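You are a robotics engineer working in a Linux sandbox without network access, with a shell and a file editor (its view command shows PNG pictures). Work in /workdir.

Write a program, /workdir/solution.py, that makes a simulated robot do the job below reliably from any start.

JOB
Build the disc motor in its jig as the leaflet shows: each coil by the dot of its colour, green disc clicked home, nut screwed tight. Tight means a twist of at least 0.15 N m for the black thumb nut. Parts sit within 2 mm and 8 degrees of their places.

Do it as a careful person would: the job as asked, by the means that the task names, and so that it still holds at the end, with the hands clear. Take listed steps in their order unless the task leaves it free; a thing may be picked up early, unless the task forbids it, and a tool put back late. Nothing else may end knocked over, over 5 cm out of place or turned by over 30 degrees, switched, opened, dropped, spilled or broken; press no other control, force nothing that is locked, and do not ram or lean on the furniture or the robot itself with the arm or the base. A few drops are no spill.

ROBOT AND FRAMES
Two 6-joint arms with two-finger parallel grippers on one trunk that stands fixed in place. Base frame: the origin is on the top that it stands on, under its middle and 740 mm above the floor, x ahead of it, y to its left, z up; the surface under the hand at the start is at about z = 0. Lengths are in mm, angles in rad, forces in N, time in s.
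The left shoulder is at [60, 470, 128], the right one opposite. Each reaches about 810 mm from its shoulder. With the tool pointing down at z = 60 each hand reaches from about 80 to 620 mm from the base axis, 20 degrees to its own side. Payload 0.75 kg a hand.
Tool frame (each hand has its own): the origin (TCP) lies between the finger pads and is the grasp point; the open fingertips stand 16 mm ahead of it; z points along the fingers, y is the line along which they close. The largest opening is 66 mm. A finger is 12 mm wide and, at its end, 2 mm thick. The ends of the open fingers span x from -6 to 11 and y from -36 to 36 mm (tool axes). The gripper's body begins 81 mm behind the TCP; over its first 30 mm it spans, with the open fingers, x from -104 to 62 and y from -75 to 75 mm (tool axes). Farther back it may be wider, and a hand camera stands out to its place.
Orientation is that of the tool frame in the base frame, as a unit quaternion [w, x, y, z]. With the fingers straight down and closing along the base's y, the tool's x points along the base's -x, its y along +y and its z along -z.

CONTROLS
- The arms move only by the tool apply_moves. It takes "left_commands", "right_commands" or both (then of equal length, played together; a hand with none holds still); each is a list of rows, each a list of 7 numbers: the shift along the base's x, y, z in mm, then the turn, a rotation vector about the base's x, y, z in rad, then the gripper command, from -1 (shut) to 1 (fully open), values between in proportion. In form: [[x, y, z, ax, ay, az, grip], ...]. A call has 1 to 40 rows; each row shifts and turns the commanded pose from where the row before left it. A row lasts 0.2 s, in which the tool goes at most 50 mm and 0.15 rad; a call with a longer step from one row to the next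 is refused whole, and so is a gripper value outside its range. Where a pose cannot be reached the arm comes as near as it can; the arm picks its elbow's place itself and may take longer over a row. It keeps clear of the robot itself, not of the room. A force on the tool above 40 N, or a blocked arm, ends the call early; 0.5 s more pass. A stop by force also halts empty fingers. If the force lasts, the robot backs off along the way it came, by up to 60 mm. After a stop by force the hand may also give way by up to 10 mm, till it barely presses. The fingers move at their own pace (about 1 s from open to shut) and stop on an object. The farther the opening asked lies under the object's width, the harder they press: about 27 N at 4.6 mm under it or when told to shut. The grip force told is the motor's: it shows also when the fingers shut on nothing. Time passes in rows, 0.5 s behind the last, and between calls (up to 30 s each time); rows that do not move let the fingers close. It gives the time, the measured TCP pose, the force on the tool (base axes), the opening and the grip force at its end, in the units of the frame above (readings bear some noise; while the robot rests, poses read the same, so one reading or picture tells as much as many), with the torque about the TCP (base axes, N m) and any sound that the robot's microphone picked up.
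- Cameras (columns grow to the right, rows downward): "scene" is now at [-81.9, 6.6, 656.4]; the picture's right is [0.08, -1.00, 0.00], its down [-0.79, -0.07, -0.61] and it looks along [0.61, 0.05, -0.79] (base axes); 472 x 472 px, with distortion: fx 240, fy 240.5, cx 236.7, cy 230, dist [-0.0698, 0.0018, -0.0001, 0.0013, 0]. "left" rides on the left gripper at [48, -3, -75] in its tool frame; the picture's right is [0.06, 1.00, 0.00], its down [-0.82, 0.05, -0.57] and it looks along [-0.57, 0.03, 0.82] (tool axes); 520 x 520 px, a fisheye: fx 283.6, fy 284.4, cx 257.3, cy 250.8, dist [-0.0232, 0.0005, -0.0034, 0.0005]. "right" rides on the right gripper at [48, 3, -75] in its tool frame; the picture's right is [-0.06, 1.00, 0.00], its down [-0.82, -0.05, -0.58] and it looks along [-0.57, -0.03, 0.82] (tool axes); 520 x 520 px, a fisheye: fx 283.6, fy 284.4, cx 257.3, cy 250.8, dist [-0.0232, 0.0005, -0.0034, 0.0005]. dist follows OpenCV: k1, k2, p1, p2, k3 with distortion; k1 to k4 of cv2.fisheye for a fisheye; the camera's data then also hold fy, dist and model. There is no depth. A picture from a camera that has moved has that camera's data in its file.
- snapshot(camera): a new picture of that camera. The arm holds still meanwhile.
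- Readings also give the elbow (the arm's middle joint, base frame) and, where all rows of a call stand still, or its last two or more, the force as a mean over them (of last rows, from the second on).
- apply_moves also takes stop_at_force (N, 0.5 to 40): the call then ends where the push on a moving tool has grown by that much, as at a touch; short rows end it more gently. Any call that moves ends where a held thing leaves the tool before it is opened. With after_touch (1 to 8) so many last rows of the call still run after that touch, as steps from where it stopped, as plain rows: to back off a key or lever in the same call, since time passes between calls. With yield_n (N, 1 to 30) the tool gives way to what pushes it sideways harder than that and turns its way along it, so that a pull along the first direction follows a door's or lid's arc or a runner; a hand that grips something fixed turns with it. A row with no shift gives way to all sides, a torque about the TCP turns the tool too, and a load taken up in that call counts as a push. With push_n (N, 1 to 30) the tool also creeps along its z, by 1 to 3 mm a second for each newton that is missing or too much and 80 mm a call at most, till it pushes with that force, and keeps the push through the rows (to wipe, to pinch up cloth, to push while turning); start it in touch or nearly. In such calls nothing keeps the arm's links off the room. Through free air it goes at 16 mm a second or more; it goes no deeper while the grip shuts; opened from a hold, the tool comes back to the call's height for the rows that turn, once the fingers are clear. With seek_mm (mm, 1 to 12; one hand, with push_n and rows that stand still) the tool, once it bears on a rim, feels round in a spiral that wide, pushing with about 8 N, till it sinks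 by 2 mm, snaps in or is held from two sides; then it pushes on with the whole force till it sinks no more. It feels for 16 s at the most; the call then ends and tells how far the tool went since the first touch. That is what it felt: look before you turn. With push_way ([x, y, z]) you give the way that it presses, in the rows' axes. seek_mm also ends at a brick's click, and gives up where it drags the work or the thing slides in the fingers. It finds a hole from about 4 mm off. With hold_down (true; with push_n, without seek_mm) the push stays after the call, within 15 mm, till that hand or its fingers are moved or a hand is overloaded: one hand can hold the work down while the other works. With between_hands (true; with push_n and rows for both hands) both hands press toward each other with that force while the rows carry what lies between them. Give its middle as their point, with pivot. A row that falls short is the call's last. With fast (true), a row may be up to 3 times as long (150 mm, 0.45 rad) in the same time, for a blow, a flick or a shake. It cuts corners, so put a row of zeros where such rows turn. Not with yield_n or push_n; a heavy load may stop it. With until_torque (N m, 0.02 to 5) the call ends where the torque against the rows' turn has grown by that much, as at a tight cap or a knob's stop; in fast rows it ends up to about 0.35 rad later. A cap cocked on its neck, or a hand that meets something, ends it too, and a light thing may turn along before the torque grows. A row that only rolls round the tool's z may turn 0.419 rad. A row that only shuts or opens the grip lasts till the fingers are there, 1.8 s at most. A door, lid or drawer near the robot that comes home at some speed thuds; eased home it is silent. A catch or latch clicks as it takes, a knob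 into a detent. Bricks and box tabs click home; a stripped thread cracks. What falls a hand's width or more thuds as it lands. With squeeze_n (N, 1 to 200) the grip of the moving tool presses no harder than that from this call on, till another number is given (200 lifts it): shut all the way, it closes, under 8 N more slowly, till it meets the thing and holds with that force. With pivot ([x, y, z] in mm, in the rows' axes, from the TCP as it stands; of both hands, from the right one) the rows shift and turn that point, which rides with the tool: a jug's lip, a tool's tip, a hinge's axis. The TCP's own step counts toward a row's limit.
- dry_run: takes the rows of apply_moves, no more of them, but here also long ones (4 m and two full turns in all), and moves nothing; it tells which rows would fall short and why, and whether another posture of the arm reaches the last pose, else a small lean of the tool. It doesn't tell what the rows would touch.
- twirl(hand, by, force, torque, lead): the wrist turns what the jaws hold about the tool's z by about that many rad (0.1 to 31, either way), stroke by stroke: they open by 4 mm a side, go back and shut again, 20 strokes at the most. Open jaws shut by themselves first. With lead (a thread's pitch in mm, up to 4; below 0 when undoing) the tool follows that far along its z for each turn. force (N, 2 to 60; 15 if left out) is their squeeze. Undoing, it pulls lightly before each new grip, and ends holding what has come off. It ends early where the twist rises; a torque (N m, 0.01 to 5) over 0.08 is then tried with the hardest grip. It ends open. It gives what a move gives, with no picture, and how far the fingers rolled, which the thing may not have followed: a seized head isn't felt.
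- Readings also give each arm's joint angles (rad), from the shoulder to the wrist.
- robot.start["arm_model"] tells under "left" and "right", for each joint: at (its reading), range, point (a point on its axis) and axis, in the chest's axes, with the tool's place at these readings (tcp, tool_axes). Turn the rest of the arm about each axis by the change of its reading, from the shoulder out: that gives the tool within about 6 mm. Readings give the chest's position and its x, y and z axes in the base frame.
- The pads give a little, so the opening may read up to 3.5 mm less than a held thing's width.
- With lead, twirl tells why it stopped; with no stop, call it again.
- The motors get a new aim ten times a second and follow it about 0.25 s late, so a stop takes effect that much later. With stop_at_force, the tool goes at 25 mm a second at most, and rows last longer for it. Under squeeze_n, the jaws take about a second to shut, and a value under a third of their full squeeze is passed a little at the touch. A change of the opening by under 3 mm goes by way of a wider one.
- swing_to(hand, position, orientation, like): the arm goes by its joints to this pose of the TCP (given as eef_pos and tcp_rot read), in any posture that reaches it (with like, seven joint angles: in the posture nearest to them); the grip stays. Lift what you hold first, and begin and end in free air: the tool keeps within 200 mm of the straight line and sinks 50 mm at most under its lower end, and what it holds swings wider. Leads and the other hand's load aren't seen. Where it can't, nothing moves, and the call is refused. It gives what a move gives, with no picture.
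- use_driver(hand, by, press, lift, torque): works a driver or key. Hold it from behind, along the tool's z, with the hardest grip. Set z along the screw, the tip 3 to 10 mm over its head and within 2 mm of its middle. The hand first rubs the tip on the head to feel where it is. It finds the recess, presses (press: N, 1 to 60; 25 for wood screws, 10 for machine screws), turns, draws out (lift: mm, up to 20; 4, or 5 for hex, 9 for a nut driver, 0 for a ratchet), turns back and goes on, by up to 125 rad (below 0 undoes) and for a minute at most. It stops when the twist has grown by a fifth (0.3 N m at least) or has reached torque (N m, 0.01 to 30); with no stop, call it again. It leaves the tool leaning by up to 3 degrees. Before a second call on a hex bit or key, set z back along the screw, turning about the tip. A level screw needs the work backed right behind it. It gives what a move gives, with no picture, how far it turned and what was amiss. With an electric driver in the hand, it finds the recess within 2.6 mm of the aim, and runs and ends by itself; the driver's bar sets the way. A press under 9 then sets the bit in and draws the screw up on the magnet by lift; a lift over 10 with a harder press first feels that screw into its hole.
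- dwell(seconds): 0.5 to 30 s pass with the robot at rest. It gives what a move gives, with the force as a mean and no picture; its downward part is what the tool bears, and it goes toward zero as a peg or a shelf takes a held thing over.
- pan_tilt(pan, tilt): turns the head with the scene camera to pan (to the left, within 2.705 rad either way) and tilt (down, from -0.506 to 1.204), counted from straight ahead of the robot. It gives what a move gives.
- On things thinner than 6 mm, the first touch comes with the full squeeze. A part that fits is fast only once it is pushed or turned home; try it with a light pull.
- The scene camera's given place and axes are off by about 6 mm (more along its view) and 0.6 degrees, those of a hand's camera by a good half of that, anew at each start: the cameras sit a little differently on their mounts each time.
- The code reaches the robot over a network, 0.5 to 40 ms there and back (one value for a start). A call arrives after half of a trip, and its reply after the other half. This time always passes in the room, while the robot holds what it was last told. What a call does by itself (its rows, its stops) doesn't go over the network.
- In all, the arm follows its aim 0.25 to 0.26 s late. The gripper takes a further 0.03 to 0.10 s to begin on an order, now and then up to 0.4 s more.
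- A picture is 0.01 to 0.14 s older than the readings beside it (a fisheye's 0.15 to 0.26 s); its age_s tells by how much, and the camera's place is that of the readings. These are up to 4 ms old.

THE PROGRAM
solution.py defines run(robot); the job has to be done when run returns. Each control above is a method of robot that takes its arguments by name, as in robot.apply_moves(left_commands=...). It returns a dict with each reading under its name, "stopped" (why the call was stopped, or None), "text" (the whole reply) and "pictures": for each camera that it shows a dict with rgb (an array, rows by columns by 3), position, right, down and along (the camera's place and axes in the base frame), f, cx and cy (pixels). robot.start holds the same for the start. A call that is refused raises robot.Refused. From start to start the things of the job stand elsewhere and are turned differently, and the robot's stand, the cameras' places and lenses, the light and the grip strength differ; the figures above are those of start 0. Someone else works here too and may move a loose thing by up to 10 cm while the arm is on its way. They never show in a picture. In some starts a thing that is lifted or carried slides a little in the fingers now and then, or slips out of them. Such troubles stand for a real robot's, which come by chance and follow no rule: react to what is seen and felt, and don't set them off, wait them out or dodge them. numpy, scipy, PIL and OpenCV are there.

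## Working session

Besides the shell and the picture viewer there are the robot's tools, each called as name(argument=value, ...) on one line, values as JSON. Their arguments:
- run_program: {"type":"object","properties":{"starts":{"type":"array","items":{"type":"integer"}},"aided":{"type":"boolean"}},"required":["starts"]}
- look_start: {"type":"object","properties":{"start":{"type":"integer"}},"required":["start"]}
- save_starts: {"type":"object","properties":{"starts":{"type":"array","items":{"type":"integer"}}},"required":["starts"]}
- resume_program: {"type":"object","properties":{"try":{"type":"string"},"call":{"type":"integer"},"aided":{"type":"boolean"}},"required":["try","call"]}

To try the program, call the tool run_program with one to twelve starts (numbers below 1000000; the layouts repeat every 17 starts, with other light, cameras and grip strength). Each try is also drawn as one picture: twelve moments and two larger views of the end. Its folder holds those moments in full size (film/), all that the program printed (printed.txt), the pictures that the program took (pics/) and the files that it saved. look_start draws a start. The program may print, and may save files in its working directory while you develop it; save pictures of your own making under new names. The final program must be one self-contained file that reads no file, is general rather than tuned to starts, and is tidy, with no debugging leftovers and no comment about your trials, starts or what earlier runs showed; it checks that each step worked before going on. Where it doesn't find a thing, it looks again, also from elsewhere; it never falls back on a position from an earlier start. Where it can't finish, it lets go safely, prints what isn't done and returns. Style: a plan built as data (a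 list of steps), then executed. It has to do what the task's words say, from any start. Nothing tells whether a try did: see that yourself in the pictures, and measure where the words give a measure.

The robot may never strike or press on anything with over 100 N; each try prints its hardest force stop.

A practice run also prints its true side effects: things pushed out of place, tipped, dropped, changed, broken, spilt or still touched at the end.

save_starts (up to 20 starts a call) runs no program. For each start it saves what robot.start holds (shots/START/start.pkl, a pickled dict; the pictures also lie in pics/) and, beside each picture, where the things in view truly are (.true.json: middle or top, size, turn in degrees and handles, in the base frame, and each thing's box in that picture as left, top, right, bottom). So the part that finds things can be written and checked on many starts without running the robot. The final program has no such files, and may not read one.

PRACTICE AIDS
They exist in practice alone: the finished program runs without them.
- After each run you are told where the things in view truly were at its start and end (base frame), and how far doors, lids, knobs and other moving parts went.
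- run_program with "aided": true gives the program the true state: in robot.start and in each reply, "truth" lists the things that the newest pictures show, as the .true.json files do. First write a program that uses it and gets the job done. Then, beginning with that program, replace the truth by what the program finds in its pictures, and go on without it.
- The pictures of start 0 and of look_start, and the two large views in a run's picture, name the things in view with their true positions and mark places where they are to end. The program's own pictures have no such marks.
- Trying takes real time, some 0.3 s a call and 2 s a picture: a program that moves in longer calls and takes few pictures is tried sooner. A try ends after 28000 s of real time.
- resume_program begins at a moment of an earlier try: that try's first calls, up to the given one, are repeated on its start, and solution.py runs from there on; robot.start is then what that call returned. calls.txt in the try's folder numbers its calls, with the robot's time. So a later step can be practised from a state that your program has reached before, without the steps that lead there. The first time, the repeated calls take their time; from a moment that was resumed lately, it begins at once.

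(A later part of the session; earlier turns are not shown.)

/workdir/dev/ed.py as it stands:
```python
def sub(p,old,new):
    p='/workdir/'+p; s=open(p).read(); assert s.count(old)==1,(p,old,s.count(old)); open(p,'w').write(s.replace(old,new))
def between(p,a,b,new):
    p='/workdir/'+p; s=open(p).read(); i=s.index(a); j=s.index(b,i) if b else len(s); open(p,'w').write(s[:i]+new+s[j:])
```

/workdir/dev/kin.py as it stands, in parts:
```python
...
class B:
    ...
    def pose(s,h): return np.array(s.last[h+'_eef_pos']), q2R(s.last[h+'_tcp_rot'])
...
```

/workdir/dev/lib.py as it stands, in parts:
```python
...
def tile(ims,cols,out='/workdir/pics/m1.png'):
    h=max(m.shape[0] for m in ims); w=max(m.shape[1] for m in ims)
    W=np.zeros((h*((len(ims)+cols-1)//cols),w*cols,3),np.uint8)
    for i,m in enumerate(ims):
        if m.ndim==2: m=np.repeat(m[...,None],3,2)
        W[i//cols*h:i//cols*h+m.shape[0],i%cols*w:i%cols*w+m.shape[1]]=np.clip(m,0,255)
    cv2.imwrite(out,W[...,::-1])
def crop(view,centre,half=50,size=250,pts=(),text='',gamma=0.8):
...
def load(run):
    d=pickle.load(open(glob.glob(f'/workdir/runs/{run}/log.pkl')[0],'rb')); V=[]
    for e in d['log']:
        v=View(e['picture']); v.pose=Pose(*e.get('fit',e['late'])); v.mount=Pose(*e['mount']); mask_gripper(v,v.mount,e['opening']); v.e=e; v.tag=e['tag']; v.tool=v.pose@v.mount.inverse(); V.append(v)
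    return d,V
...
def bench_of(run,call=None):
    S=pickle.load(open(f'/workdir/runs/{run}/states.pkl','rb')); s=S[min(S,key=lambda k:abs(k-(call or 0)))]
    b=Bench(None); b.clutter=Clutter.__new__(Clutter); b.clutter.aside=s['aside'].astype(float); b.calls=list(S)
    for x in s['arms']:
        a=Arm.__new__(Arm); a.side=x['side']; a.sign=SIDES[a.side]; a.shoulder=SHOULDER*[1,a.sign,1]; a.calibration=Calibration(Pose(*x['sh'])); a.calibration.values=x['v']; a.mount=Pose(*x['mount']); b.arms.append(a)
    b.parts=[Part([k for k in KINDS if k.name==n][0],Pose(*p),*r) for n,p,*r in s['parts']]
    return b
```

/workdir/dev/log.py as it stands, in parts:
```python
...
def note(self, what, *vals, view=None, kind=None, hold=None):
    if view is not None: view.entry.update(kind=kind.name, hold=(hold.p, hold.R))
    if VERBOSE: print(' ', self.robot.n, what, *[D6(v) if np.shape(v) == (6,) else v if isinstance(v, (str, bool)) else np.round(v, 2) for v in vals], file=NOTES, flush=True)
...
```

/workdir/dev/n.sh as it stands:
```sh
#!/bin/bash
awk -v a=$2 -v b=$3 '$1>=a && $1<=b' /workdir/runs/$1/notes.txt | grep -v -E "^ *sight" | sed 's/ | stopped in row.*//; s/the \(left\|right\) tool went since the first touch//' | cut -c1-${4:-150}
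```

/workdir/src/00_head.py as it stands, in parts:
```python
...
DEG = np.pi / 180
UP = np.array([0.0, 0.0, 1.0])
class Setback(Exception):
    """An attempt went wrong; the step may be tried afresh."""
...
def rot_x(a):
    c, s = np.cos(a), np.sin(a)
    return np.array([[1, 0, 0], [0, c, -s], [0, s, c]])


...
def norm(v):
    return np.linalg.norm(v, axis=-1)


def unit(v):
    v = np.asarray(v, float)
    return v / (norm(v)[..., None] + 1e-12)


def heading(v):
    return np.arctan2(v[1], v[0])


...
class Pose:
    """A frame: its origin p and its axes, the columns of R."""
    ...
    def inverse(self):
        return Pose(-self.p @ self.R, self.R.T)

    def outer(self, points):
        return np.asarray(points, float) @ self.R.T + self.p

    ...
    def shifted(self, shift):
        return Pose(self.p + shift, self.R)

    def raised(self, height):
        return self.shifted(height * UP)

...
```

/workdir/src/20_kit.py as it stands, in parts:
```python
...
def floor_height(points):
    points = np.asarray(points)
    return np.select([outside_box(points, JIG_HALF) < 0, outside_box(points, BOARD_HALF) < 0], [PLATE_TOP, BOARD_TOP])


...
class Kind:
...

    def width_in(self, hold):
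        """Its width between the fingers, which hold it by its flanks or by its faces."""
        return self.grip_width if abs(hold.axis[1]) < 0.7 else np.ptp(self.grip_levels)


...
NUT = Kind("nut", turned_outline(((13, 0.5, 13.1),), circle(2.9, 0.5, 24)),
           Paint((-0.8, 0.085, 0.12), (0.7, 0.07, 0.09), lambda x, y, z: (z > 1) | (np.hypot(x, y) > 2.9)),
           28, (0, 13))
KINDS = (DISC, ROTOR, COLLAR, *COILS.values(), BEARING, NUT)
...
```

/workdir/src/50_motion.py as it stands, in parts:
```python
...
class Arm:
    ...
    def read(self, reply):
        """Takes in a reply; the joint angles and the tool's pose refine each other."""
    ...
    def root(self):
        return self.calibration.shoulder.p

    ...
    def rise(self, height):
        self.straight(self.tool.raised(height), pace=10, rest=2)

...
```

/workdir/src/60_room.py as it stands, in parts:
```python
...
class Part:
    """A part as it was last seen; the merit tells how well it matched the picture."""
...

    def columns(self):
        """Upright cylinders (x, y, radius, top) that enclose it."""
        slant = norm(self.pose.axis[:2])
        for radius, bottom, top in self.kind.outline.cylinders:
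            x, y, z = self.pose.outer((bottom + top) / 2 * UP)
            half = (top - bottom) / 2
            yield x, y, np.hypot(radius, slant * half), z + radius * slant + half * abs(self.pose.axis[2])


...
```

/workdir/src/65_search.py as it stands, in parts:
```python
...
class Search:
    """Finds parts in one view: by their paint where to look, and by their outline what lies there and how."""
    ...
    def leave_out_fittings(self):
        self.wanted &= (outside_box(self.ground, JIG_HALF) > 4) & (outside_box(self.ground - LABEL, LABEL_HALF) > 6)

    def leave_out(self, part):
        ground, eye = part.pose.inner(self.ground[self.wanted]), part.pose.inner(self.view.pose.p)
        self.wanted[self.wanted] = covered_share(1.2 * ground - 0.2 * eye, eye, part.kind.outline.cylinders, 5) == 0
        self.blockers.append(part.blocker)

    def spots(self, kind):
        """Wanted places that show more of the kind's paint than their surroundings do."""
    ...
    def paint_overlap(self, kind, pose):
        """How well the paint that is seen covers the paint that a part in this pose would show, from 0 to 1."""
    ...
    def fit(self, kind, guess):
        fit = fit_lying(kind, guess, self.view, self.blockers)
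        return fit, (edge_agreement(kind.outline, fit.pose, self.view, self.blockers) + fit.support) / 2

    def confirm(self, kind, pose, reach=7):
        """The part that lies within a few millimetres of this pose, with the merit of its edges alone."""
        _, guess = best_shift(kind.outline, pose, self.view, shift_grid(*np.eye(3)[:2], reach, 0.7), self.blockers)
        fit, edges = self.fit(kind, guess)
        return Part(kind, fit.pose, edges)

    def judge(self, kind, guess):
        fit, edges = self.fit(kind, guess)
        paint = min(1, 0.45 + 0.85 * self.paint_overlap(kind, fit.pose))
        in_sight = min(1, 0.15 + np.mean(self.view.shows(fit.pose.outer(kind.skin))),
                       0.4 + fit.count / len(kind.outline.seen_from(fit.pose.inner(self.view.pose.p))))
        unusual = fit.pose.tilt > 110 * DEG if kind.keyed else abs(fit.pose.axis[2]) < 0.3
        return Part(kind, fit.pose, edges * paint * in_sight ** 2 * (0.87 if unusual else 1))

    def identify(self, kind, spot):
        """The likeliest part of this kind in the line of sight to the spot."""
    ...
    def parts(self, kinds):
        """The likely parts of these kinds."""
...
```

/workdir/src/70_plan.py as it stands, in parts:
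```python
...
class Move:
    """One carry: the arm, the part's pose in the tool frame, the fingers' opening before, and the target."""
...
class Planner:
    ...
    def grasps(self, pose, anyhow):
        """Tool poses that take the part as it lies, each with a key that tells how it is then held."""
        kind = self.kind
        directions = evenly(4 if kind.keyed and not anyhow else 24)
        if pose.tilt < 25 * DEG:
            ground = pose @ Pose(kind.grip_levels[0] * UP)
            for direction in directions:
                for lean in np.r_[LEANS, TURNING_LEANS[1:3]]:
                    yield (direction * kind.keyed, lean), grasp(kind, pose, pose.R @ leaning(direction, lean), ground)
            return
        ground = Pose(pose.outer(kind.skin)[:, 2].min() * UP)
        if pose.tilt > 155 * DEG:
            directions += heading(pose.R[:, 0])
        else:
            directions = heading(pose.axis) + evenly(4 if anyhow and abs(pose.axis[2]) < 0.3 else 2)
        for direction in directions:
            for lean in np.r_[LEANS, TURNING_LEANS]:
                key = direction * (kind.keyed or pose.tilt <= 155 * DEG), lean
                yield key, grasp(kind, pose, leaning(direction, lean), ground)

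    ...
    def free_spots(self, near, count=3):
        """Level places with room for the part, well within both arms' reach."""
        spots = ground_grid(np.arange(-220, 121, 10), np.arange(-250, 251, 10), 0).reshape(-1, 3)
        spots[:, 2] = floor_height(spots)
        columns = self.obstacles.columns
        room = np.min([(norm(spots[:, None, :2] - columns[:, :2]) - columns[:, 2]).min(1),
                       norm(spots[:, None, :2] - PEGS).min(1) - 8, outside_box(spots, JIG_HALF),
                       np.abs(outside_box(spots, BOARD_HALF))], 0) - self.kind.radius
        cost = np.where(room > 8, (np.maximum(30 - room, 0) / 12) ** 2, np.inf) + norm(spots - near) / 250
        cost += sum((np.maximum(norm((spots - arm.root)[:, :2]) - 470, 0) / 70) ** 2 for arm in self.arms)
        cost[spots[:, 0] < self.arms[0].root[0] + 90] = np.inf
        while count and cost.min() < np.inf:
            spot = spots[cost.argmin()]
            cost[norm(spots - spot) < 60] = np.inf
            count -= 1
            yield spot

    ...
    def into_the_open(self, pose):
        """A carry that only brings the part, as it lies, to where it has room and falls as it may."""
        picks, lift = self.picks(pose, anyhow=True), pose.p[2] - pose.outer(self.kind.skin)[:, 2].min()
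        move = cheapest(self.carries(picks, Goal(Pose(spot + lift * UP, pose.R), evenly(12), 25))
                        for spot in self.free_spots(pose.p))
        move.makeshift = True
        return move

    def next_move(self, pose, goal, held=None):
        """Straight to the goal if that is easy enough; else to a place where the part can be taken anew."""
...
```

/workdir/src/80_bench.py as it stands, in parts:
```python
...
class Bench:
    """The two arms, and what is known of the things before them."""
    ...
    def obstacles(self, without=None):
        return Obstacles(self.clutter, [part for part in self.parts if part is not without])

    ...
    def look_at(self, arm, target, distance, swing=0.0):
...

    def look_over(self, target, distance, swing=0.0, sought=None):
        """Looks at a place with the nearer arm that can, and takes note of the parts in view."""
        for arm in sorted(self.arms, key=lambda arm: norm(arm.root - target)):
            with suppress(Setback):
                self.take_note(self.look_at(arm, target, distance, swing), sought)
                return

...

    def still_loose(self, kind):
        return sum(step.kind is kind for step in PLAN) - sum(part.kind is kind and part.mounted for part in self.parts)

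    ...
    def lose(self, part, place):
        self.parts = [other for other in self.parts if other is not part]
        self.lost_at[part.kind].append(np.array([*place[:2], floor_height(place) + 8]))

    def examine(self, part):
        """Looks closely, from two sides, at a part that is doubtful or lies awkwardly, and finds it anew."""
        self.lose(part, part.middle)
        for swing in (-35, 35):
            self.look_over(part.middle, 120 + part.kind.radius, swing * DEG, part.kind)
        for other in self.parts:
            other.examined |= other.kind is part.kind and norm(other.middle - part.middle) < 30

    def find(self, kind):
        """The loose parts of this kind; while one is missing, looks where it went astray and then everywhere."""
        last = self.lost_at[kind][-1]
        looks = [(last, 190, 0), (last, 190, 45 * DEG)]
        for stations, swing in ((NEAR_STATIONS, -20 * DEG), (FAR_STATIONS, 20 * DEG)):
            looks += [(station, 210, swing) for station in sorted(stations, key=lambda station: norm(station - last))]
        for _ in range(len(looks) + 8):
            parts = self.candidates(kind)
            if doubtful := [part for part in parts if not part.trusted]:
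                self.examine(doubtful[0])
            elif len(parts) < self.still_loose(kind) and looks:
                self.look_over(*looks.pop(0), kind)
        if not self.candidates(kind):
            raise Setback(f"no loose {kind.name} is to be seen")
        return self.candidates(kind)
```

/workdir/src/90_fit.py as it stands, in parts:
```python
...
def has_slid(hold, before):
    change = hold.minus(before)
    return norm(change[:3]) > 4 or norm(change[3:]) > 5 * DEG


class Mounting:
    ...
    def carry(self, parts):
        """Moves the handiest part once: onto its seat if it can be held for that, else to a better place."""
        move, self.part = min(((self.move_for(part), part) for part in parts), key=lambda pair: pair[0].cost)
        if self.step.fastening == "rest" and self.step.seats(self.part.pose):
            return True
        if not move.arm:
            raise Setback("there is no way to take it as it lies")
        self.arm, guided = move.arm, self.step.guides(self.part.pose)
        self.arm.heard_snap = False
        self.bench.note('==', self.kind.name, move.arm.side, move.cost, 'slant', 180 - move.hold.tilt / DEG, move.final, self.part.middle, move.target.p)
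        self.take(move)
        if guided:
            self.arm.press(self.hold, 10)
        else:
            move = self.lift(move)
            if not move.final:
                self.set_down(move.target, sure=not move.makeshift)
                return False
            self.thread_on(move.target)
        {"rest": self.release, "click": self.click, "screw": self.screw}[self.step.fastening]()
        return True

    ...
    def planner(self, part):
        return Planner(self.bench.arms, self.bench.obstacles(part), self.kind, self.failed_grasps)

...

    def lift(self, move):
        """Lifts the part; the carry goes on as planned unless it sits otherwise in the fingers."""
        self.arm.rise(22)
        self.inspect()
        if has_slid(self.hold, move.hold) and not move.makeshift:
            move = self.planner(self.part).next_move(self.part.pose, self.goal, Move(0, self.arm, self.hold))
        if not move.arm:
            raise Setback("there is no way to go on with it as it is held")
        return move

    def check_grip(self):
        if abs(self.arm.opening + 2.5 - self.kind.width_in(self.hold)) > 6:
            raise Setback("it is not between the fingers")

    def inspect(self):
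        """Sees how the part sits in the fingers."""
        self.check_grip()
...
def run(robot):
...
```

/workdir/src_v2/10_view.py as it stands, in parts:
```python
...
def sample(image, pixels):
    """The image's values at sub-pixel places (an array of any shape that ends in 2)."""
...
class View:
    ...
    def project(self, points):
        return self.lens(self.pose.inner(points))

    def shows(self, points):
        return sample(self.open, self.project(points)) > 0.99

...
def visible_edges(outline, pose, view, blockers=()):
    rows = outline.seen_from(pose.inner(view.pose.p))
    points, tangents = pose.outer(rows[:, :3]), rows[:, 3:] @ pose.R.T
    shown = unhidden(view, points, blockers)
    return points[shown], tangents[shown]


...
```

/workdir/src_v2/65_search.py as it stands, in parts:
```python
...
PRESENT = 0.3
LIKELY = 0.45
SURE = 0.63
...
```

View /workdir/pics/m1.png

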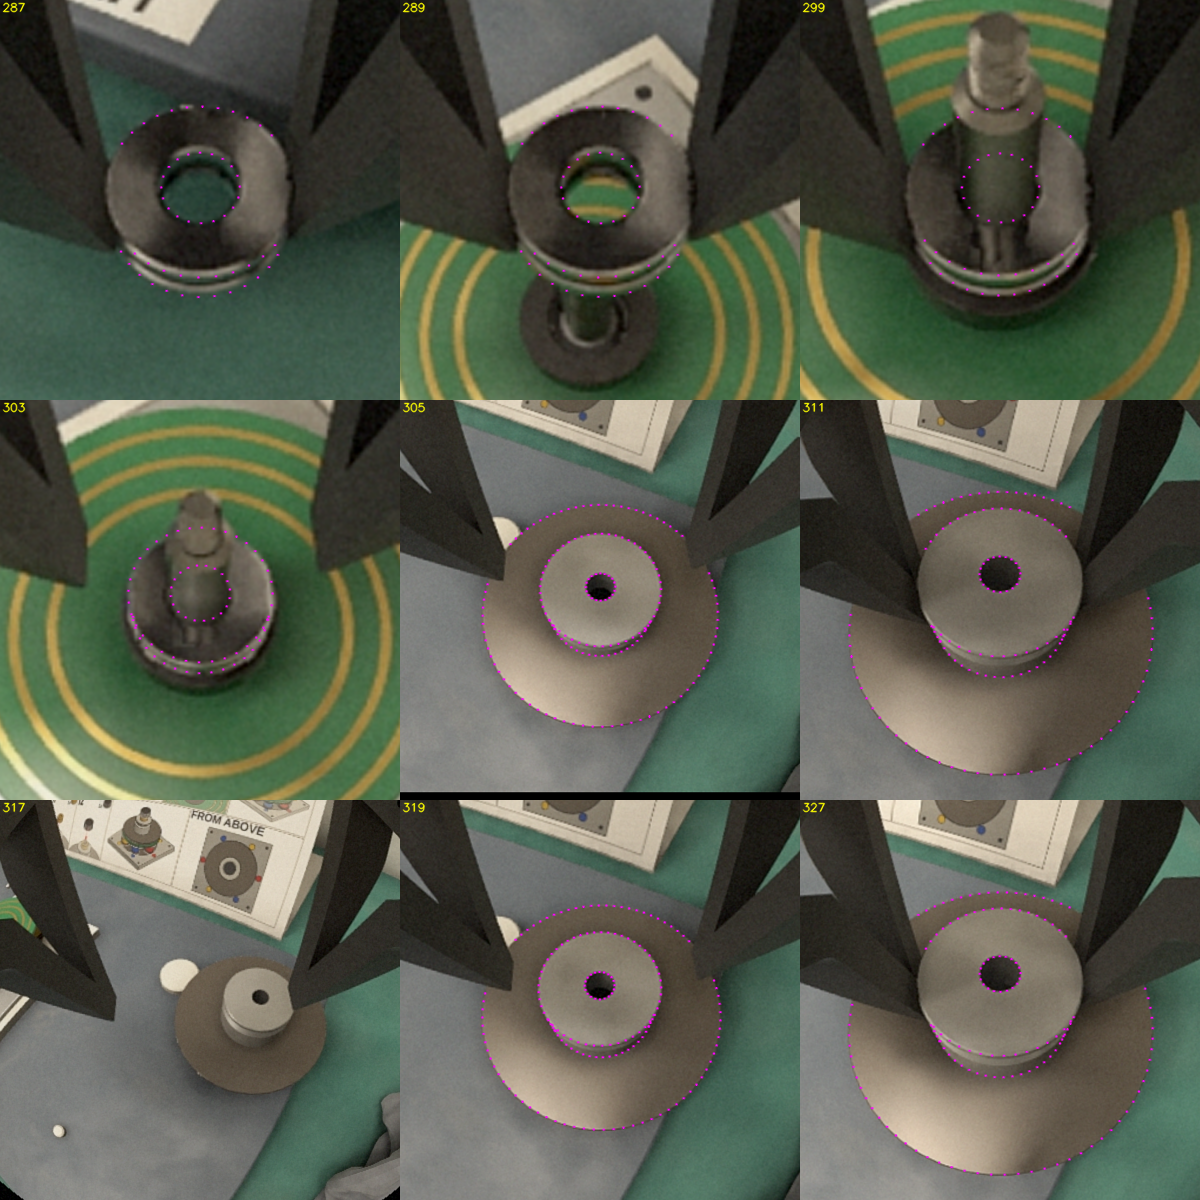

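```bash
cd /workdir && dev/n.sh 028_start21 370 460 | grep -v ' at \[' | head -40; cat > dev/v2.py <<'E'
"""v2.py RUN from to x y z [half]: crops about a point of all pictures in a range"""
exec(open('/workdir/dev/lib.py').read())
d,V=load(sys.argv[1]); a,b,*p=map(float,sys.argv[2:]); half=p[3] if len(p)>3 else 40; p=np.array(p[:3]); ims=[]; K={k.name:k for k in KINDS}
for v in V:
    if a<=v.e['call']<=b and v.shows(p):
        v.pose=Pose(*v.e['pose']); pts=[]
        if 'hold' in v.e: k=K[v.e['kind']]; pts=[visible_edges(k.outline,v.pose@v.mount.inverse()@Pose(*v.e['hold']),v)[0]]
        ims.append(crop(v,p,half*284/norm(p-v.pose.p),240,pts,str(v.e['call'])))
tile(ims[:10],min(5,len(ims)))
E
python dev/v2.py 028_start21 385 460 -108 144 29
```

```text
  371 seen nut [ 41.6 312.9   9.2] 179.2 0.7
  373 == nut left 13.45 slant 145.2 False [ 41.6 312.9   9.2] [-100.  150.   28.]
  375 hover [ 0.5 -1.2  2.3 -0.1 -0.1  0. ] 0.67
  380 at part [ 0.4 -0.  -2.4 -0.1 -0.1 -0.5]
  383 held [-0.   0.1 -1.7  0.  -0.3  0. ] 0.77 26.2
  385 held [-0.4  0.3  1.2 -0.  -0.1 -0. ] 0.65 26.2
  387 down [ 0.5 -1.9  1.3  0.1  0.3  0.1]
  402 seen nut [-108.1  141.3   27.3] 91.93 0.55
  402 seen nut [-108.1  141.3   27.3] 92.04 0.55
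  408 seen nut [-106.8  144.8   28.8] 91.55 0.7
```

View /workdir/pics/m1.png

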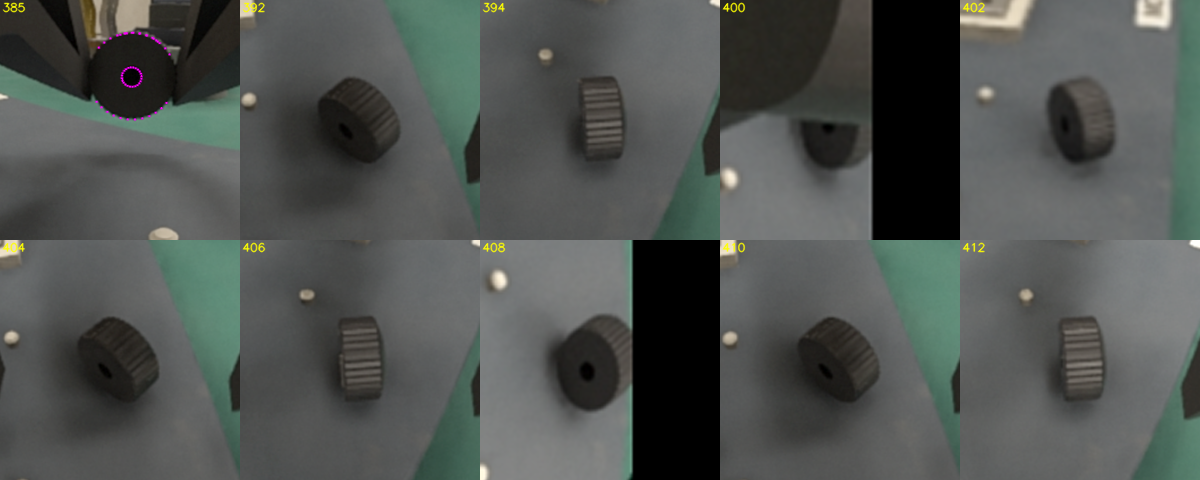

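```bash
cd /workdir && cat > /tmp/p5.py <<'E'
exec(open('/workdir/dev/lib.py').read())
d,V=load('028_start21'); b=bench_of('028_start21',400); p=np.array([-108,144,28.]); ims=[]
for v in V:
    if v.e['call'] in (392,394,396,398,402,404,406,408):
        v.pose=Pose(*v.e['pose']); S=Search(v,b.obstacles())
        sp=[s for s in S.spots(NUT)]
        P=S.identify(NUT,p-5*UP); fit,e=S.fit(NUT,P.pose)
        print(v.e['call'],len(sp),[s for s in sp if norm(s-p)<30],'col',sample(cv2.blur(S.colours,(7,7)),v.project(p)),'merit %.2f edges %.2f paint %.2f'%(P.merit,e,S.paint_overlap(NUT,P.pose)),P.middle,P.pose.axis)
        ims.append(crop(v,p,40*284/norm(p-v.pose.p),240,[visible_edges(NUT.outline,P.pose,v)[0]],str(v.e['call'])))
tile(ims,4)
E
python /tmp/p5.py
```

```text
392 3 [array([-115. ,  137.5,   23. ]), array([-90., 140.,  23.])] col [-1.5   0.09  0.19] merit 0.32 edges 0.50 paint 0.33 [-107.65  142.2    26.76] [-0.81 -0.59 -0.03]
394 3 [array([-105. ,  137.5,   23. ]), array([-117.5,  152.5,   23. ]), array([-92.5, 122.5,  23. ])] col [-0.33  0.08  0.12] merit 0.37 edges 0.41 paint 0.83 [-106.49  140.84   26.97] [0.82 0.57 0.03]
396 0 [] col [0. 0. 0.] merit 0.00 edges 0.00 paint 0.00 [-108.57  141.51   21.3 ] [0. 0. 1.]
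398 0 [] col [-3.42  0.01  0.04] merit 0.00 edges 0.00 paint 0.00 [-108.51  142.09   21.3 ] [0. 0. 1.]
402 2 [array([-107.5,  125. ,   23. ]), array([-112.5,  145. ,   23. ])] col [-0.92  0.07  0.09] merit 0.54 edges 0.68 paint 0.56 [-108.08  141.26   27.27] [-0.82 -0.57 -0.03]
404 3 [array([-112.5,  140. ,   23. ]), array([-92.5, 135. ,  23. ])] col [-1.28  0.09  0.17] merit 0.33 edges 0.49 paint 0.37 [-107.39  141.77   26.58] [-0.81 -0.59 -0.02]
406 2 [array([-105.,  140.,   23.]), array([-92.5, 125. ,  23. ])] col [-0.36  0.08  0.12] merit 0.45 edges 0.51 paint 0.79 [-107.46  144.19   28.05] [-0.85 -0.53  0.01]
408 3 [array([-117.5,  137.5,   23. ]), array([-105. ,  152.5,   23. ])] col [-1.42  0.07  0.1 ] merit 0.70 edges 0.84 paint 0.68 [-106.96  144.71   28.61] [-0.8  -0.59 -0.03]
```

View /workdir/pics/m1.png

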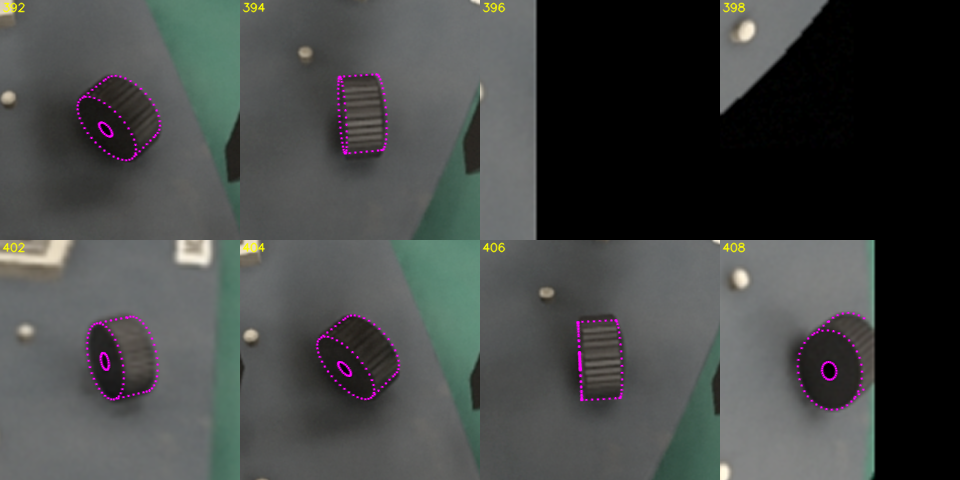

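```bash
cd /workdir && cat > /tmp/e4.py <<'E'
exec(open('/workdir/dev/ed.py').read())
F='src/90_fit.py'; B='src/80_bench.py'; P='src/70_plan.py'
sub('src/20_kit.py','''    def width_in(''','''    def lowest(self, pose):
        return pose.outer(self.skin)[:, 2].min()

    def width_in(''')
sub(P,'Pose(pose.outer(kind.skin)[:, 2].min() * UP)','Pose(kind.lowest(pose) * UP)')
sub(P,'pose.p[2] - pose.outer(self.kind.skin)[:, 2].min()','pose.p[2] - self.kind.lowest(pose)')
sub(P,'''        cost[spots[:, 0] < self.arms[0].root[0] + 90] = np.inf
''','''        from_trunk = spots - self.arms[0].calibration.shoulder.outer(-self.arms[0].shoulder)
        cost += np.where(from_trunk[:, 0] > 150, (np.maximum(240 - norm(from_trunk), 0) / 60) ** 2, np.inf)
''')
sub(P,"well within both arms' reach.","well within both arms' reach and away from the trunk.")
between(F,'    def lift(','    def check_grip','''    def lift(self, move):
        """Lifts the part; if it sits otherwise in the fingers than planned, the carry is planned anew."""
        self.arm.rise(22)
        self.inspect()
        if not has_slid(self.hold, move.hold):
            return move
        anew = self.planner(self.part).next_move(self.part.pose, self.goal, Move(0, self.arm, self.hold))
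        if anew.arm and not move.makeshift:
            return anew
        if move.final:
            raise Setback("there is no way to go on with it as it is held")
        target = move.target @ move.hold.inverse() @ self.hold
        target = target.raised(self.kind.lowest(move.target) - self.kind.lowest(target))
        return Move(0, target=target, makeshift=True)

''')
between(B,'    def look_over(','    def still_loose','''    def view_of(self, target, distance, swing):
        """A look at a place with the nearer arm that can, if any can."""
        for arm in sorted(self.arms, key=lambda arm: norm(arm.root - target)):
            with suppress(Setback):
                return self.look_at(arm, target, distance, swing)
        return None

    def search(self, view, thorough):
        """A search for parts not yet known for sure; a thorough one also covers the jig and the large parts."""
        search = Search(view, self.obstacles())
        if not thorough:
            search.leave_out_fittings()
        for part in self.parts:
            if part.merit > SURE and (part.kind.small or not thorough):
                search.leave_out(part)
        return search

    def look_over(self, target, distance, swing=0.0, sought=None):
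        """Takes note of the parts in view, or searches thoroughly for one kind."""
        if view := self.view_of(target, distance, swing):
            for part in self.search(view, bool(sought)).parts([sought] if sought else self.loose_kinds):
                self.take_note(part, LIKELY)

    def take_note(self, part, least):
        """Keeps a find unless a better one has its place; it counts for less at a place that has misled before."""
        misled = sum(norm((place - part.middle)[:2]) < 12 for place in self.lost_at[part.kind][1:])
        rivals = [other for other in self.parts if other.kind.small == part.kind.small
                  and norm(other.middle - part.middle) < (8 if other.mounted else 1.3 * part.kind.radius)]
        if part.merit > max([min(least + 0.02 * misled, SURE), *(other.merit for other in rivals)]):
            self.parts = [other for other in self.parts if other not in rivals] + [part]
            self.note('seen', part.kind.name, part.middle, part.pose.tilt / DEG, part.merit, part.examined)

    @property
    def loose_kinds(self):
        return [kind for kind in KINDS if self.still_loose(kind)]

''')
between(B,'    def examine(','    def find(','''    def examine(self, part):
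        """Looks closely, from two sides, at a part that is doubtful or lies awkwardly, and finds it anew."""
        self.lose(part, part.middle)
        views = [self.view_of(part.middle, 120 + part.kind.radius, swing * DEG) for swing in (-35, 35)]
        if searches := [self.search(view, thorough=True) for view in views if view]:
            self.take_note(second_opinion(part, searches, self.loose_kinds), PRESENT)

''')
open('/workdir/src/65_search.py','a').write('''

def second_opinion(part, searches, kinds):
    """What lies about where the part was seen, as it suits all of these views best."""
    guesses = [part] + [search.identify(kind, spot) for kind in kinds if kind.small == part.kind.small
                        for search in searches for spot in search.spots(kind)
                        if norm(np.cross(unit(spot - search.view.pose.p), part.middle - spot)) < kind.radius + 10]
    opinions = []
    for guess in guesses:
        seen = [search.judge(guess.kind, search.confirm(guess.kind, guess.pose).pose) for search in searches]
        merits = [one.merit for one in seen]
        opinions.append(Part(guess.kind, seen[np.argmax(merits)].pose, np.mean(merits), examined=True))
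    return max(opinions, key=lambda opinion: opinion.merit)
''')
E
python /tmp/e4.py; cat > dev/x1.py <<'E'
"""x1.py RUN...: replays station looks and examine pairs"""
exec(open('/workdir/dev/lib.py').read())
np.set_printoptions(precision=0)
Bench.note=lambda *a,**k:None
def go(run):
    d,V=load(run); b=bench_of(run); b.parts=[]; out=[]; ims=[]
    for v in V: v.pose=Pose(*v.e['pose']); v.ray=(v.pose@v.mount.inverse()).R@(-.5,0,.866)
    for v in [v for v in V if v.tag==''][-8:]:
        for p in b.search(v,False).parts(b.loose_kinds): b.take_note(p,LIKELY)
    all_parts=b.parts; K={k.name:k for k in KINDS}
    for a,c in zip(V,V[1:]):
        if not a.tag or 'hold' in a.e or 'hold' in c.e: continue
        k=K[a.tag]; t=np.linalg.lstsq(np.c_[a.ray,-c.ray],c.pose.p-a.pose.p,rcond=None)[0]; X=a.pose.p+t[0]*a.ray
        if norm(X-c.pose.p-t[1]*c.ray)>8 or abs(t-120-k.radius).max()>50 or abs(t-190).max()<12: continue
        near=[p for p in all_parts if norm(p.middle-X)<25 and p.kind is k]
        b.parts=[p for p in all_parts if norm(p.middle-X)>25]
        part=near[0] if near else Part(k,Pose(X-k.middle))
        t0=time.time(); o=second_opinion(part,[b.search(v,True) for v in (a,c)],KINDS)
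        out.append(f"{run} {a.e['call']} {k.name} {part.merit:.2f} {part.pose.tilt/DEG:.0f} -> {o.kind.name} {o.middle} {o.pose.tilt/DEG:.0f} {heading(o.pose.axis)/DEG:.0f} {o.merit:.2f} {time.time()-t0:.0f}s")
        ims+=[crop(v,o.middle,(k.radius+15)*284/norm(o.middle-v.pose.p),120,[visible_edges(o.kind.outline,o.pose,v)[0][::2]],run[9:]+' '+str(v.e['call'])) for v in (a,c)]
    return out,ims
import multiprocessing as mp
ims=[]
with mp.Pool(2) as P:
    for o,i in P.imap(go,sys.argv[1:]): print(*o,sep='\n') if o else 0; ims+=i
tile(ims,10)
E
OMP_NUM_THREADS=1 python dev/x1.py $(cd runs; ls -d 028_start{17,18,19,21,27,28,30,31,33} 026_start{1,2,4,6,11} 025_start5) | head -60
```

```text
025_start5 186 blue coil 0.00 0 -> blue coil [-17. 132.  24.] 0 80 0.79 3s
025_start5 290 rotor 0.00 0 -> rotor [ 15. -87.  49.] 24 -83 0.62 7s
025_start5 296 rotor 0.00 0 -> rotor [ 14. -86.  49.] 24 -83 0.71 8s
025_start5 395 nut 0.00 0 -> nut [  1.   3. 103.] 0 153 0.45 15s
025_start5 397 nut 0.00 0 -> nut [ 1. -2. 95.] 0 161 0.34 15s
026_start1 180 red coil 0.00 0 -> red coil [ 0. 41. 35.] 1 -137 0.63 10s
026_start1 274 bearing 0.84 38 -> bearing [ 46. 285.  13.] 40 93 0.73 2s
026_start11 143 yellow coil 0.00 0 -> yellow coil [-163.   74.   16.] 89 -173 0.63 5s
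026_start11 491 nut 0.00 0 -> bearing [39. 57. 39.] 60 66 0.24 6s
026_start11 493 nut 0.00 0 -> nut [  1.  -4. 106.] 1 -93 0.49 10s
026_start11 495 nut 0.00 0 -> nut [ 1. -1. 99.] 1 93 0.65 12s
026_start2 149 yellow coil 0.46 90 -> yellow coil [-163.  123.   14.] 89 170 0.58 5s
026_start2 181 yellow coil 0.00 0 -> yellow coil [-154.  103.    9.] 1 126 0.68 4s
026_start2 189 yellow coil 0.00 0 -> yellow coil [-154.  103.    9.] 1 111 0.67 6s
026_start4 166 yellow coil 0.67 38 -> yellow coil [-154.  116.   17.] 38 178 0.68 8s
026_start4 195 yellow coil 0.67 38 -> yellow coil [-154.  116.   18.] 38 179 0.69 9s
026_start4 253 yellow coil 0.00 0 -> yellow coil [-186.  117.   10.] 179 -66 0.59 2s
026_start4 273 yellow coil 0.00 0 -> yellow coil [-156.  126.   10.] 179 -83 0.54 3s
026_start4 275 yellow coil 0.67 38 -> yellow coil [-155.  127.   10.] 179 -125 0.55 3s
026_start4 281 yellow coil 0.67 38 -> yellow coil [-155.  127.   10.] 179 -122 0.54 3s
026_start4 287 yellow coil 0.67 38 -> yellow coil [-154.  127.   10.] 179 -115 0.56 3s
026_start4 293 yellow coil 0.67 38 -> yellow coil [-155.  127.   10.] 179 -66 0.56 3s
026_start4 299 yellow coil 0.67 38 -> yellow coil [-155.  127.   10.] 179 -92 0.55 3s
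026_start4 305 yellow coil 0.67 38 -> yellow coil [-155.  128.   11.] 180 -79 0.54 3s
026_start4 311 yellow coil 0.67 38 -> yellow coil [-155.  127.   10.] 179 -112 0.54 3s
026_start4 317 yellow coil 0.67 38 -> yellow coil [-155.  127.   10.] 179 -97 0.55 3s
026_start4 323 yellow coil 0.67 38 -> yellow coil [-155.  127.   10.] 179 -82 0.54 3s
026_start6 174 yellow coil 0.00 0 -> yellow coil [-201.  105.   15.] 89 124 0.67 5s
028_start17 65 red coil 0.00 0 -> red coil [-200.   31.    9.] 1 159 0.81 2s
028_start17 119 blue coil 0.61 0 -> blue coil [  1. 120.  25.] 0 107 0.74 3s
028_start17 314 collar 0.00 0 -> collar [151. 170.  11.] 54 -4 0.61 7s
028_start17 336 collar 0.00 0 -> collar [-198.   38.    2.] 1 140 0.78 2s
028_start18 102 blue coil 0.60 0 -> blue coil [ 22. 133.  24.] 0 123 0.73 2s
028_start18 139 blue coil 0.68 0 -> blue coil [ 52. 184.  24.] 0 50 0.72 2s
028_start18 295 bearing 0.79 41 -> bearing [ 44. 285.  12.] 41 91 0.70 2s
028_start19 69 yellow coil 0.58 93 -> yellow coil [-164.  120.   12.] 89 170 0.65 4s
028_start19 174 yellow coil 0.00 0 -> yellow coil [-215.  131.   12.] 90 -60 0.67 4s
028_start21 175 yellow coil 0.00 0 -> yellow coil [-119.   83.   28.] 88 148 0.60 7s
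028_start21 371 nut 0.54 180 -> nut [ 40. 312.  11.] 179 -37 0.72 1s
028_start21 392 nut 0.00 0 -> nut [-106.  138.   24.] 88 -149 0.37 2s
028_start21 404 nut 0.00 0 -> nut [-108.  144.   28.] 90 -148 0.39 2s
028_start21 410 nut 0.00 0 -> nut [-106.  137.   25.] 87 -148 0.42 2s
028_start27 70 yellow coil 0.50 0 -> yellow coil [-166.   71.    9.] 0 -135 0.76 4s
028_start27 327 nut 0.60 0 -> nut [ 42. 272.  23.] 0 72 0.55 3s
028_start28 78 yellow coil 0.00 0 -> yellow coil [-164.   74.   16.] 89 -173 0.61 5s
028_start28 204 yellow coil 0.00 0 -> yellow coil [-161.   72.   16.] 89 -172 0.61 6s
028_start28 231 yellow coil 0.00 0 -> yellow coil [-166.   73.   16.] 89 -172 0.60 6s
028_start28 252 yellow coil 0.00 0 -> yellow coil [-163.   74.   13.] 90 8 0.59 4s
028_start30 113 blue coil 0.00 0 -> blue coil [-210.  143.   10.] 0 91 0.79 2s
028_start30 218 blue coil 0.00 0 -> blue coil [-190.   78.    9.] 0 -120 0.80 3s
028_start30 244 blue coil 0.00 0 -> blue coil [-211.   19.    9.] 0 -145 0.80 3s
028_start31 117 yellow coil 0.00 0 -> yellow coil [-189.   69.   10.] 0 143 0.81 2s
028_start31 361 nut 0.61 0 -> nut [ 98. 249.  21.] 1 -148 0.53 1s
028_start33 103 blue coil 0.57 0 -> blue coil [-13. 148.  25.] 1 162 0.73 3s
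```

View /workdir/pics/m1.png

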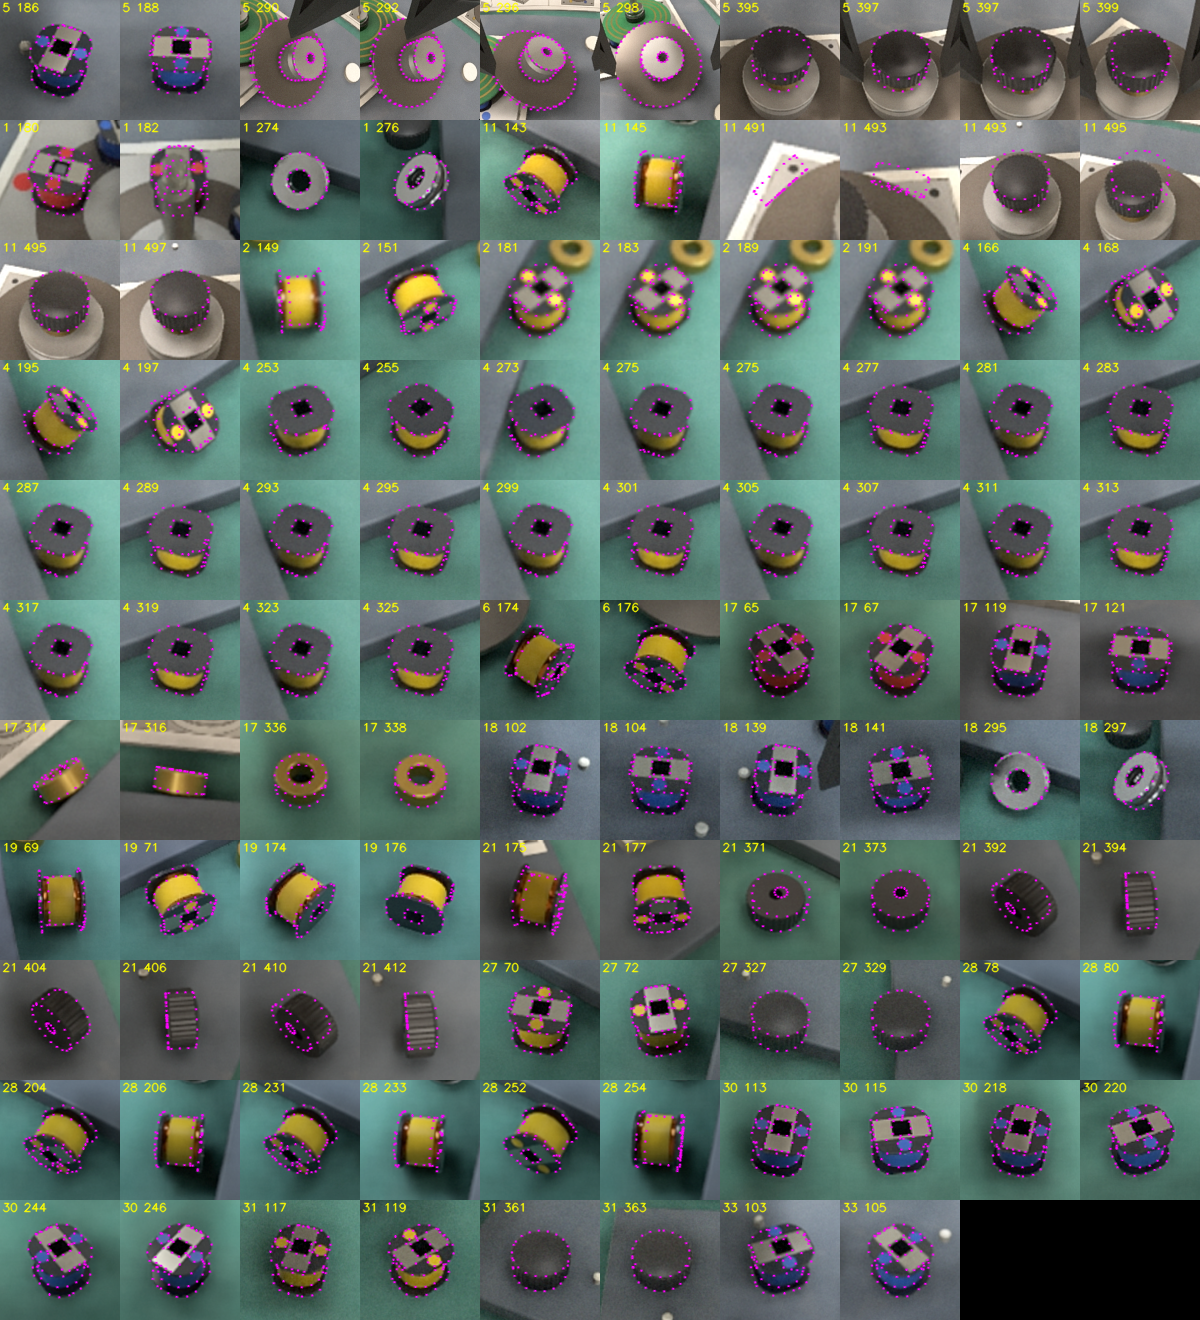

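```bash
cd /workdir && cat > /tmp/e5.py <<'E'
exec(open('/workdir/dev/ed.py').read())
F='src/90_fit.py'; S='src/65_search.py'
sub(S,'''        return Part(kind, fit.pose, edges * paint * in_sight ** 2 * (0.87 if unusual else 1))
''','''        return Part(kind, self.grounded(kind, fit.pose), edges * paint * in_sight ** 2 * (0.87 if unusual else 1))

    def grounded(self, kind, pose):
        """The pose, slid along the line of sight onto the floor if it nearly rests on it."""
        foot = min(pose.outer(kind.skin), key=lambda point: point[2])
        height, sight = foot[2] - floor_height(foot), pose.p - self.view.pose.p
        return pose.shifted(-height * sight / sight[2]) if abs(height) < 5 else pose
''')
sub(S,'''    opinions = []
''','''    guesses += [guess.turned_over() for guess in guesses if guess.kind.small and not guess.kind.reversible]
    opinions = []
''')
sub('src/60_room.py','''    def columns(self):''','''    def turned_over(self):
        return Part(self.kind, self.pose @ Pose(2 * self.kind.middle, rot_x(np.pi)))

    def columns(self):''')
sub(F,'sure=not move.makeshift)','sure=not move.makeshift and self.part.pose.tilt < 20 * DEG)')
E
python /tmp/e5.py; OMP_NUM_THREADS=1 python dev/x1.py $(cd runs; ls -d 028_start{19,21,27,28,31} 026_start{2,6}) | cut -c4-; dev/n.sh 028_start25 0 150 | grep -E 'STEP|SETB'; sed -n '1,12p' runs/028_start25/calls.txt | cut -c1-100
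```

```text
_start2 149 yellow coil 0.46 90 -> yellow coil [-162.  122.   12.] 89 170 0.57 5s
_start2 181 yellow coil 0.00 0 -> yellow coil [-154.  103.   10.] 1 133 0.68 4s
_start2 189 yellow coil 0.00 0 -> yellow coil [-154.  103.   10.] 1 109 0.67 6s
_start6 174 yellow coil 0.00 0 -> yellow coil [-199.  104.   12.] 89 124 0.67 6s
_start19 69 yellow coil 0.58 93 -> yellow coil [-163.  120.   12.] 89 170 0.65 4s
_start19 174 yellow coil 0.00 0 -> yellow coil [-215.  131.   12.] 90 -60 0.67 4s
_start21 175 yellow coil 0.00 0 -> yellow coil [-118.   83.   27.] 88 148 0.60 7s
_start21 371 nut 0.54 180 -> nut [ 43. 312.   7.] 179 -1 0.72 1s
_start21 392 nut 0.00 0 -> nut [-108.  140.   28.] 88 -149 0.37 2s
_start21 404 nut 0.00 0 -> nut [-107.  144.   28.] 90 -148 0.39 2s
_start21 410 nut 0.00 0 -> nut [-107.  140.   28.] 87 -148 0.42 3s
_start27 70 yellow coil 0.50 0 -> yellow coil [-166.   70.    9.] 0 -120 0.76 4s
_start27 327 nut 0.60 0 -> nut [ 42. 272.  23.] 0 72 0.55 3s
_start28 78 yellow coil 0.00 0 -> yellow coil [-161.   76.   12.] 89 -173 0.62 5s
_start28 204 yellow coil 0.00 0 -> yellow coil [-158.   74.   12.] 89 -172 0.61 7s
_start28 231 yellow coil 0.00 0 -> yellow coil [-165.   74.   12.] 89 7 0.60 6s
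_start28 252 yellow coil 0.00 0 -> yellow coil [-163.   74.   12.] 90 8 0.59 5s
_start31 117 yellow coil 0.00 0 -> yellow coil [-188.   68.    9.] 0 144 0.81 2s
_start31 361 nut 0.61 0 -> nut [ 98. 249.  21.] 1 -146 0.53 2s
  31 STEP red coil 993
  53 STEP yellow coil 1372
  55 SETBACK it is no longer where it was seen
  80 STEP blue coil 1862
  105 STEP red coil 2210
  125 STEP yellow coil 2468
1 0.2 s snapshot
2 1.7 s apply_moves
3 1.7 s snapshot
4 3.3 s apply_moves
5 3.3 s snapshot
6 4.9 s apply_moves
7 4.9 s snapshot
8 6.4 s apply_moves
9 10.5 s apply_moves
10 10.5 s snapshot
11 10.8 s snapshot
12 13.5 s apply_moves
```

```bash
cd /workdir && python - <<'E'
s=open('dev/x1.py').read()
s=s.replace("        ims+=","""        SS=[b.search(v,True) for v in (a,c)]
        for g in (o,o.turned_over()):
            fs=[s.fit(g.kind,s.confirm(g.kind,g.pose).pose)[0] for s in SS]
            out[-1]+=' | '+' '.join('%.0f/%.2f'%(f.evidence,s.paint_overlap(g.kind,f.pose)) for f,s in zip(fs,SS))
        ims+=""")
open('dev/x2.py','w').write(s)
E
OMP_NUM_THREADS=1 python dev/x2.py $(cd runs; ls -d 028_start{19,21,27,28,31} 026_start{2,6}) | sed 's/^.*start//; s/ [a-z ]* 0\.[0-9]* [0-9]* ->//'
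```

```text
2 149 yellow coil [-162.  122.   12.] 89 170 0.57 6s | 24/0.86 49/0.82 | 20/0.85 25/0.74
2 181 yellow coil [-154.  103.   10.] 1 133 0.68 4s | 51/0.60 49/0.60 | 24/0.44 27/0.43
2 189 yellow coil [-154.  103.   10.] 1 109 0.67 5s | 52/0.57 54/0.58 | 25/0.39 25/0.39
6 174 yellow coil [-199.  104.   12.] 89 124 0.67 5s | 54/0.89 57/0.72 | 38/0.89 33/0.60
19 69 yellow coil [-163.  120.   12.] 89 170 0.65 5s | 28/0.95 60/0.89 | 38/0.97 35/0.79
19 174 yellow coil [-215.  131.   12.] 90 -60 0.67 4s | 38/0.93 37/0.85 | 45/0.83 36/0.71
21 175 yellow coil [-118.   83.   27.] 88 148 0.60 7s | 30/0.88 58/0.68 | 20/0.87 35/0.58
21 371 nut [ 43. 312.   7.] 179 -1 0.72 1s | 34/0.67 36/0.68 | 20/0.66 23/0.65
21 392 nut [-108.  140.   28.] 88 -149 0.37 3s | 16/0.34 3/0.72 | 7/0.34 12/0.79
21 404 nut [-107.  144.   28.] 90 -148 0.39 2s | 18/0.38 25/0.78 | 6/0.36 15/0.77
21 410 nut [-107.  140.   28.] 87 -148 0.42 3s | 22/0.40 28/0.71 | 11/0.40 10/0.82
27 70 yellow coil [-166.   70.    9.] 0 -120 0.76 4s | 65/0.65 71/0.72 | 25/0.42 29/0.49
27 327 nut [ 42. 272.  23.] 0 72 0.55 3s | 19/0.70 19/0.73 | 15/0.67 15/0.71
28 78 yellow coil [-161.   76.   12.] 89 -173 0.62 5s | 57/0.85 23/0.91 | 39/0.74 27/0.84
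28 204 yellow coil [-158.   74.   12.] 89 -172 0.61 7s | 51/0.84 23/0.86 | 39/0.76 14/0.79
28 231 yellow coil [-165.   74.   12.] 89 7 0.60 6s | 37/0.78 28/0.87 | 57/0.84 20/0.84
28 252 yellow coil [-163.   74.   12.] 90 8 0.59 4s | 39/0.74 13/0.79 | 58/0.85 17/0.85
31 117 yellow coil [-188.   68.    9.] 0 144 0.81 2s | 71/0.67 73/0.65 | 31/0.49 34/0.44
31 361 nut [ 98. 249.  21.] 1 -146 0.53 2s | 21/0.74 18/0.72 | 18/0.72 16/0.70
```

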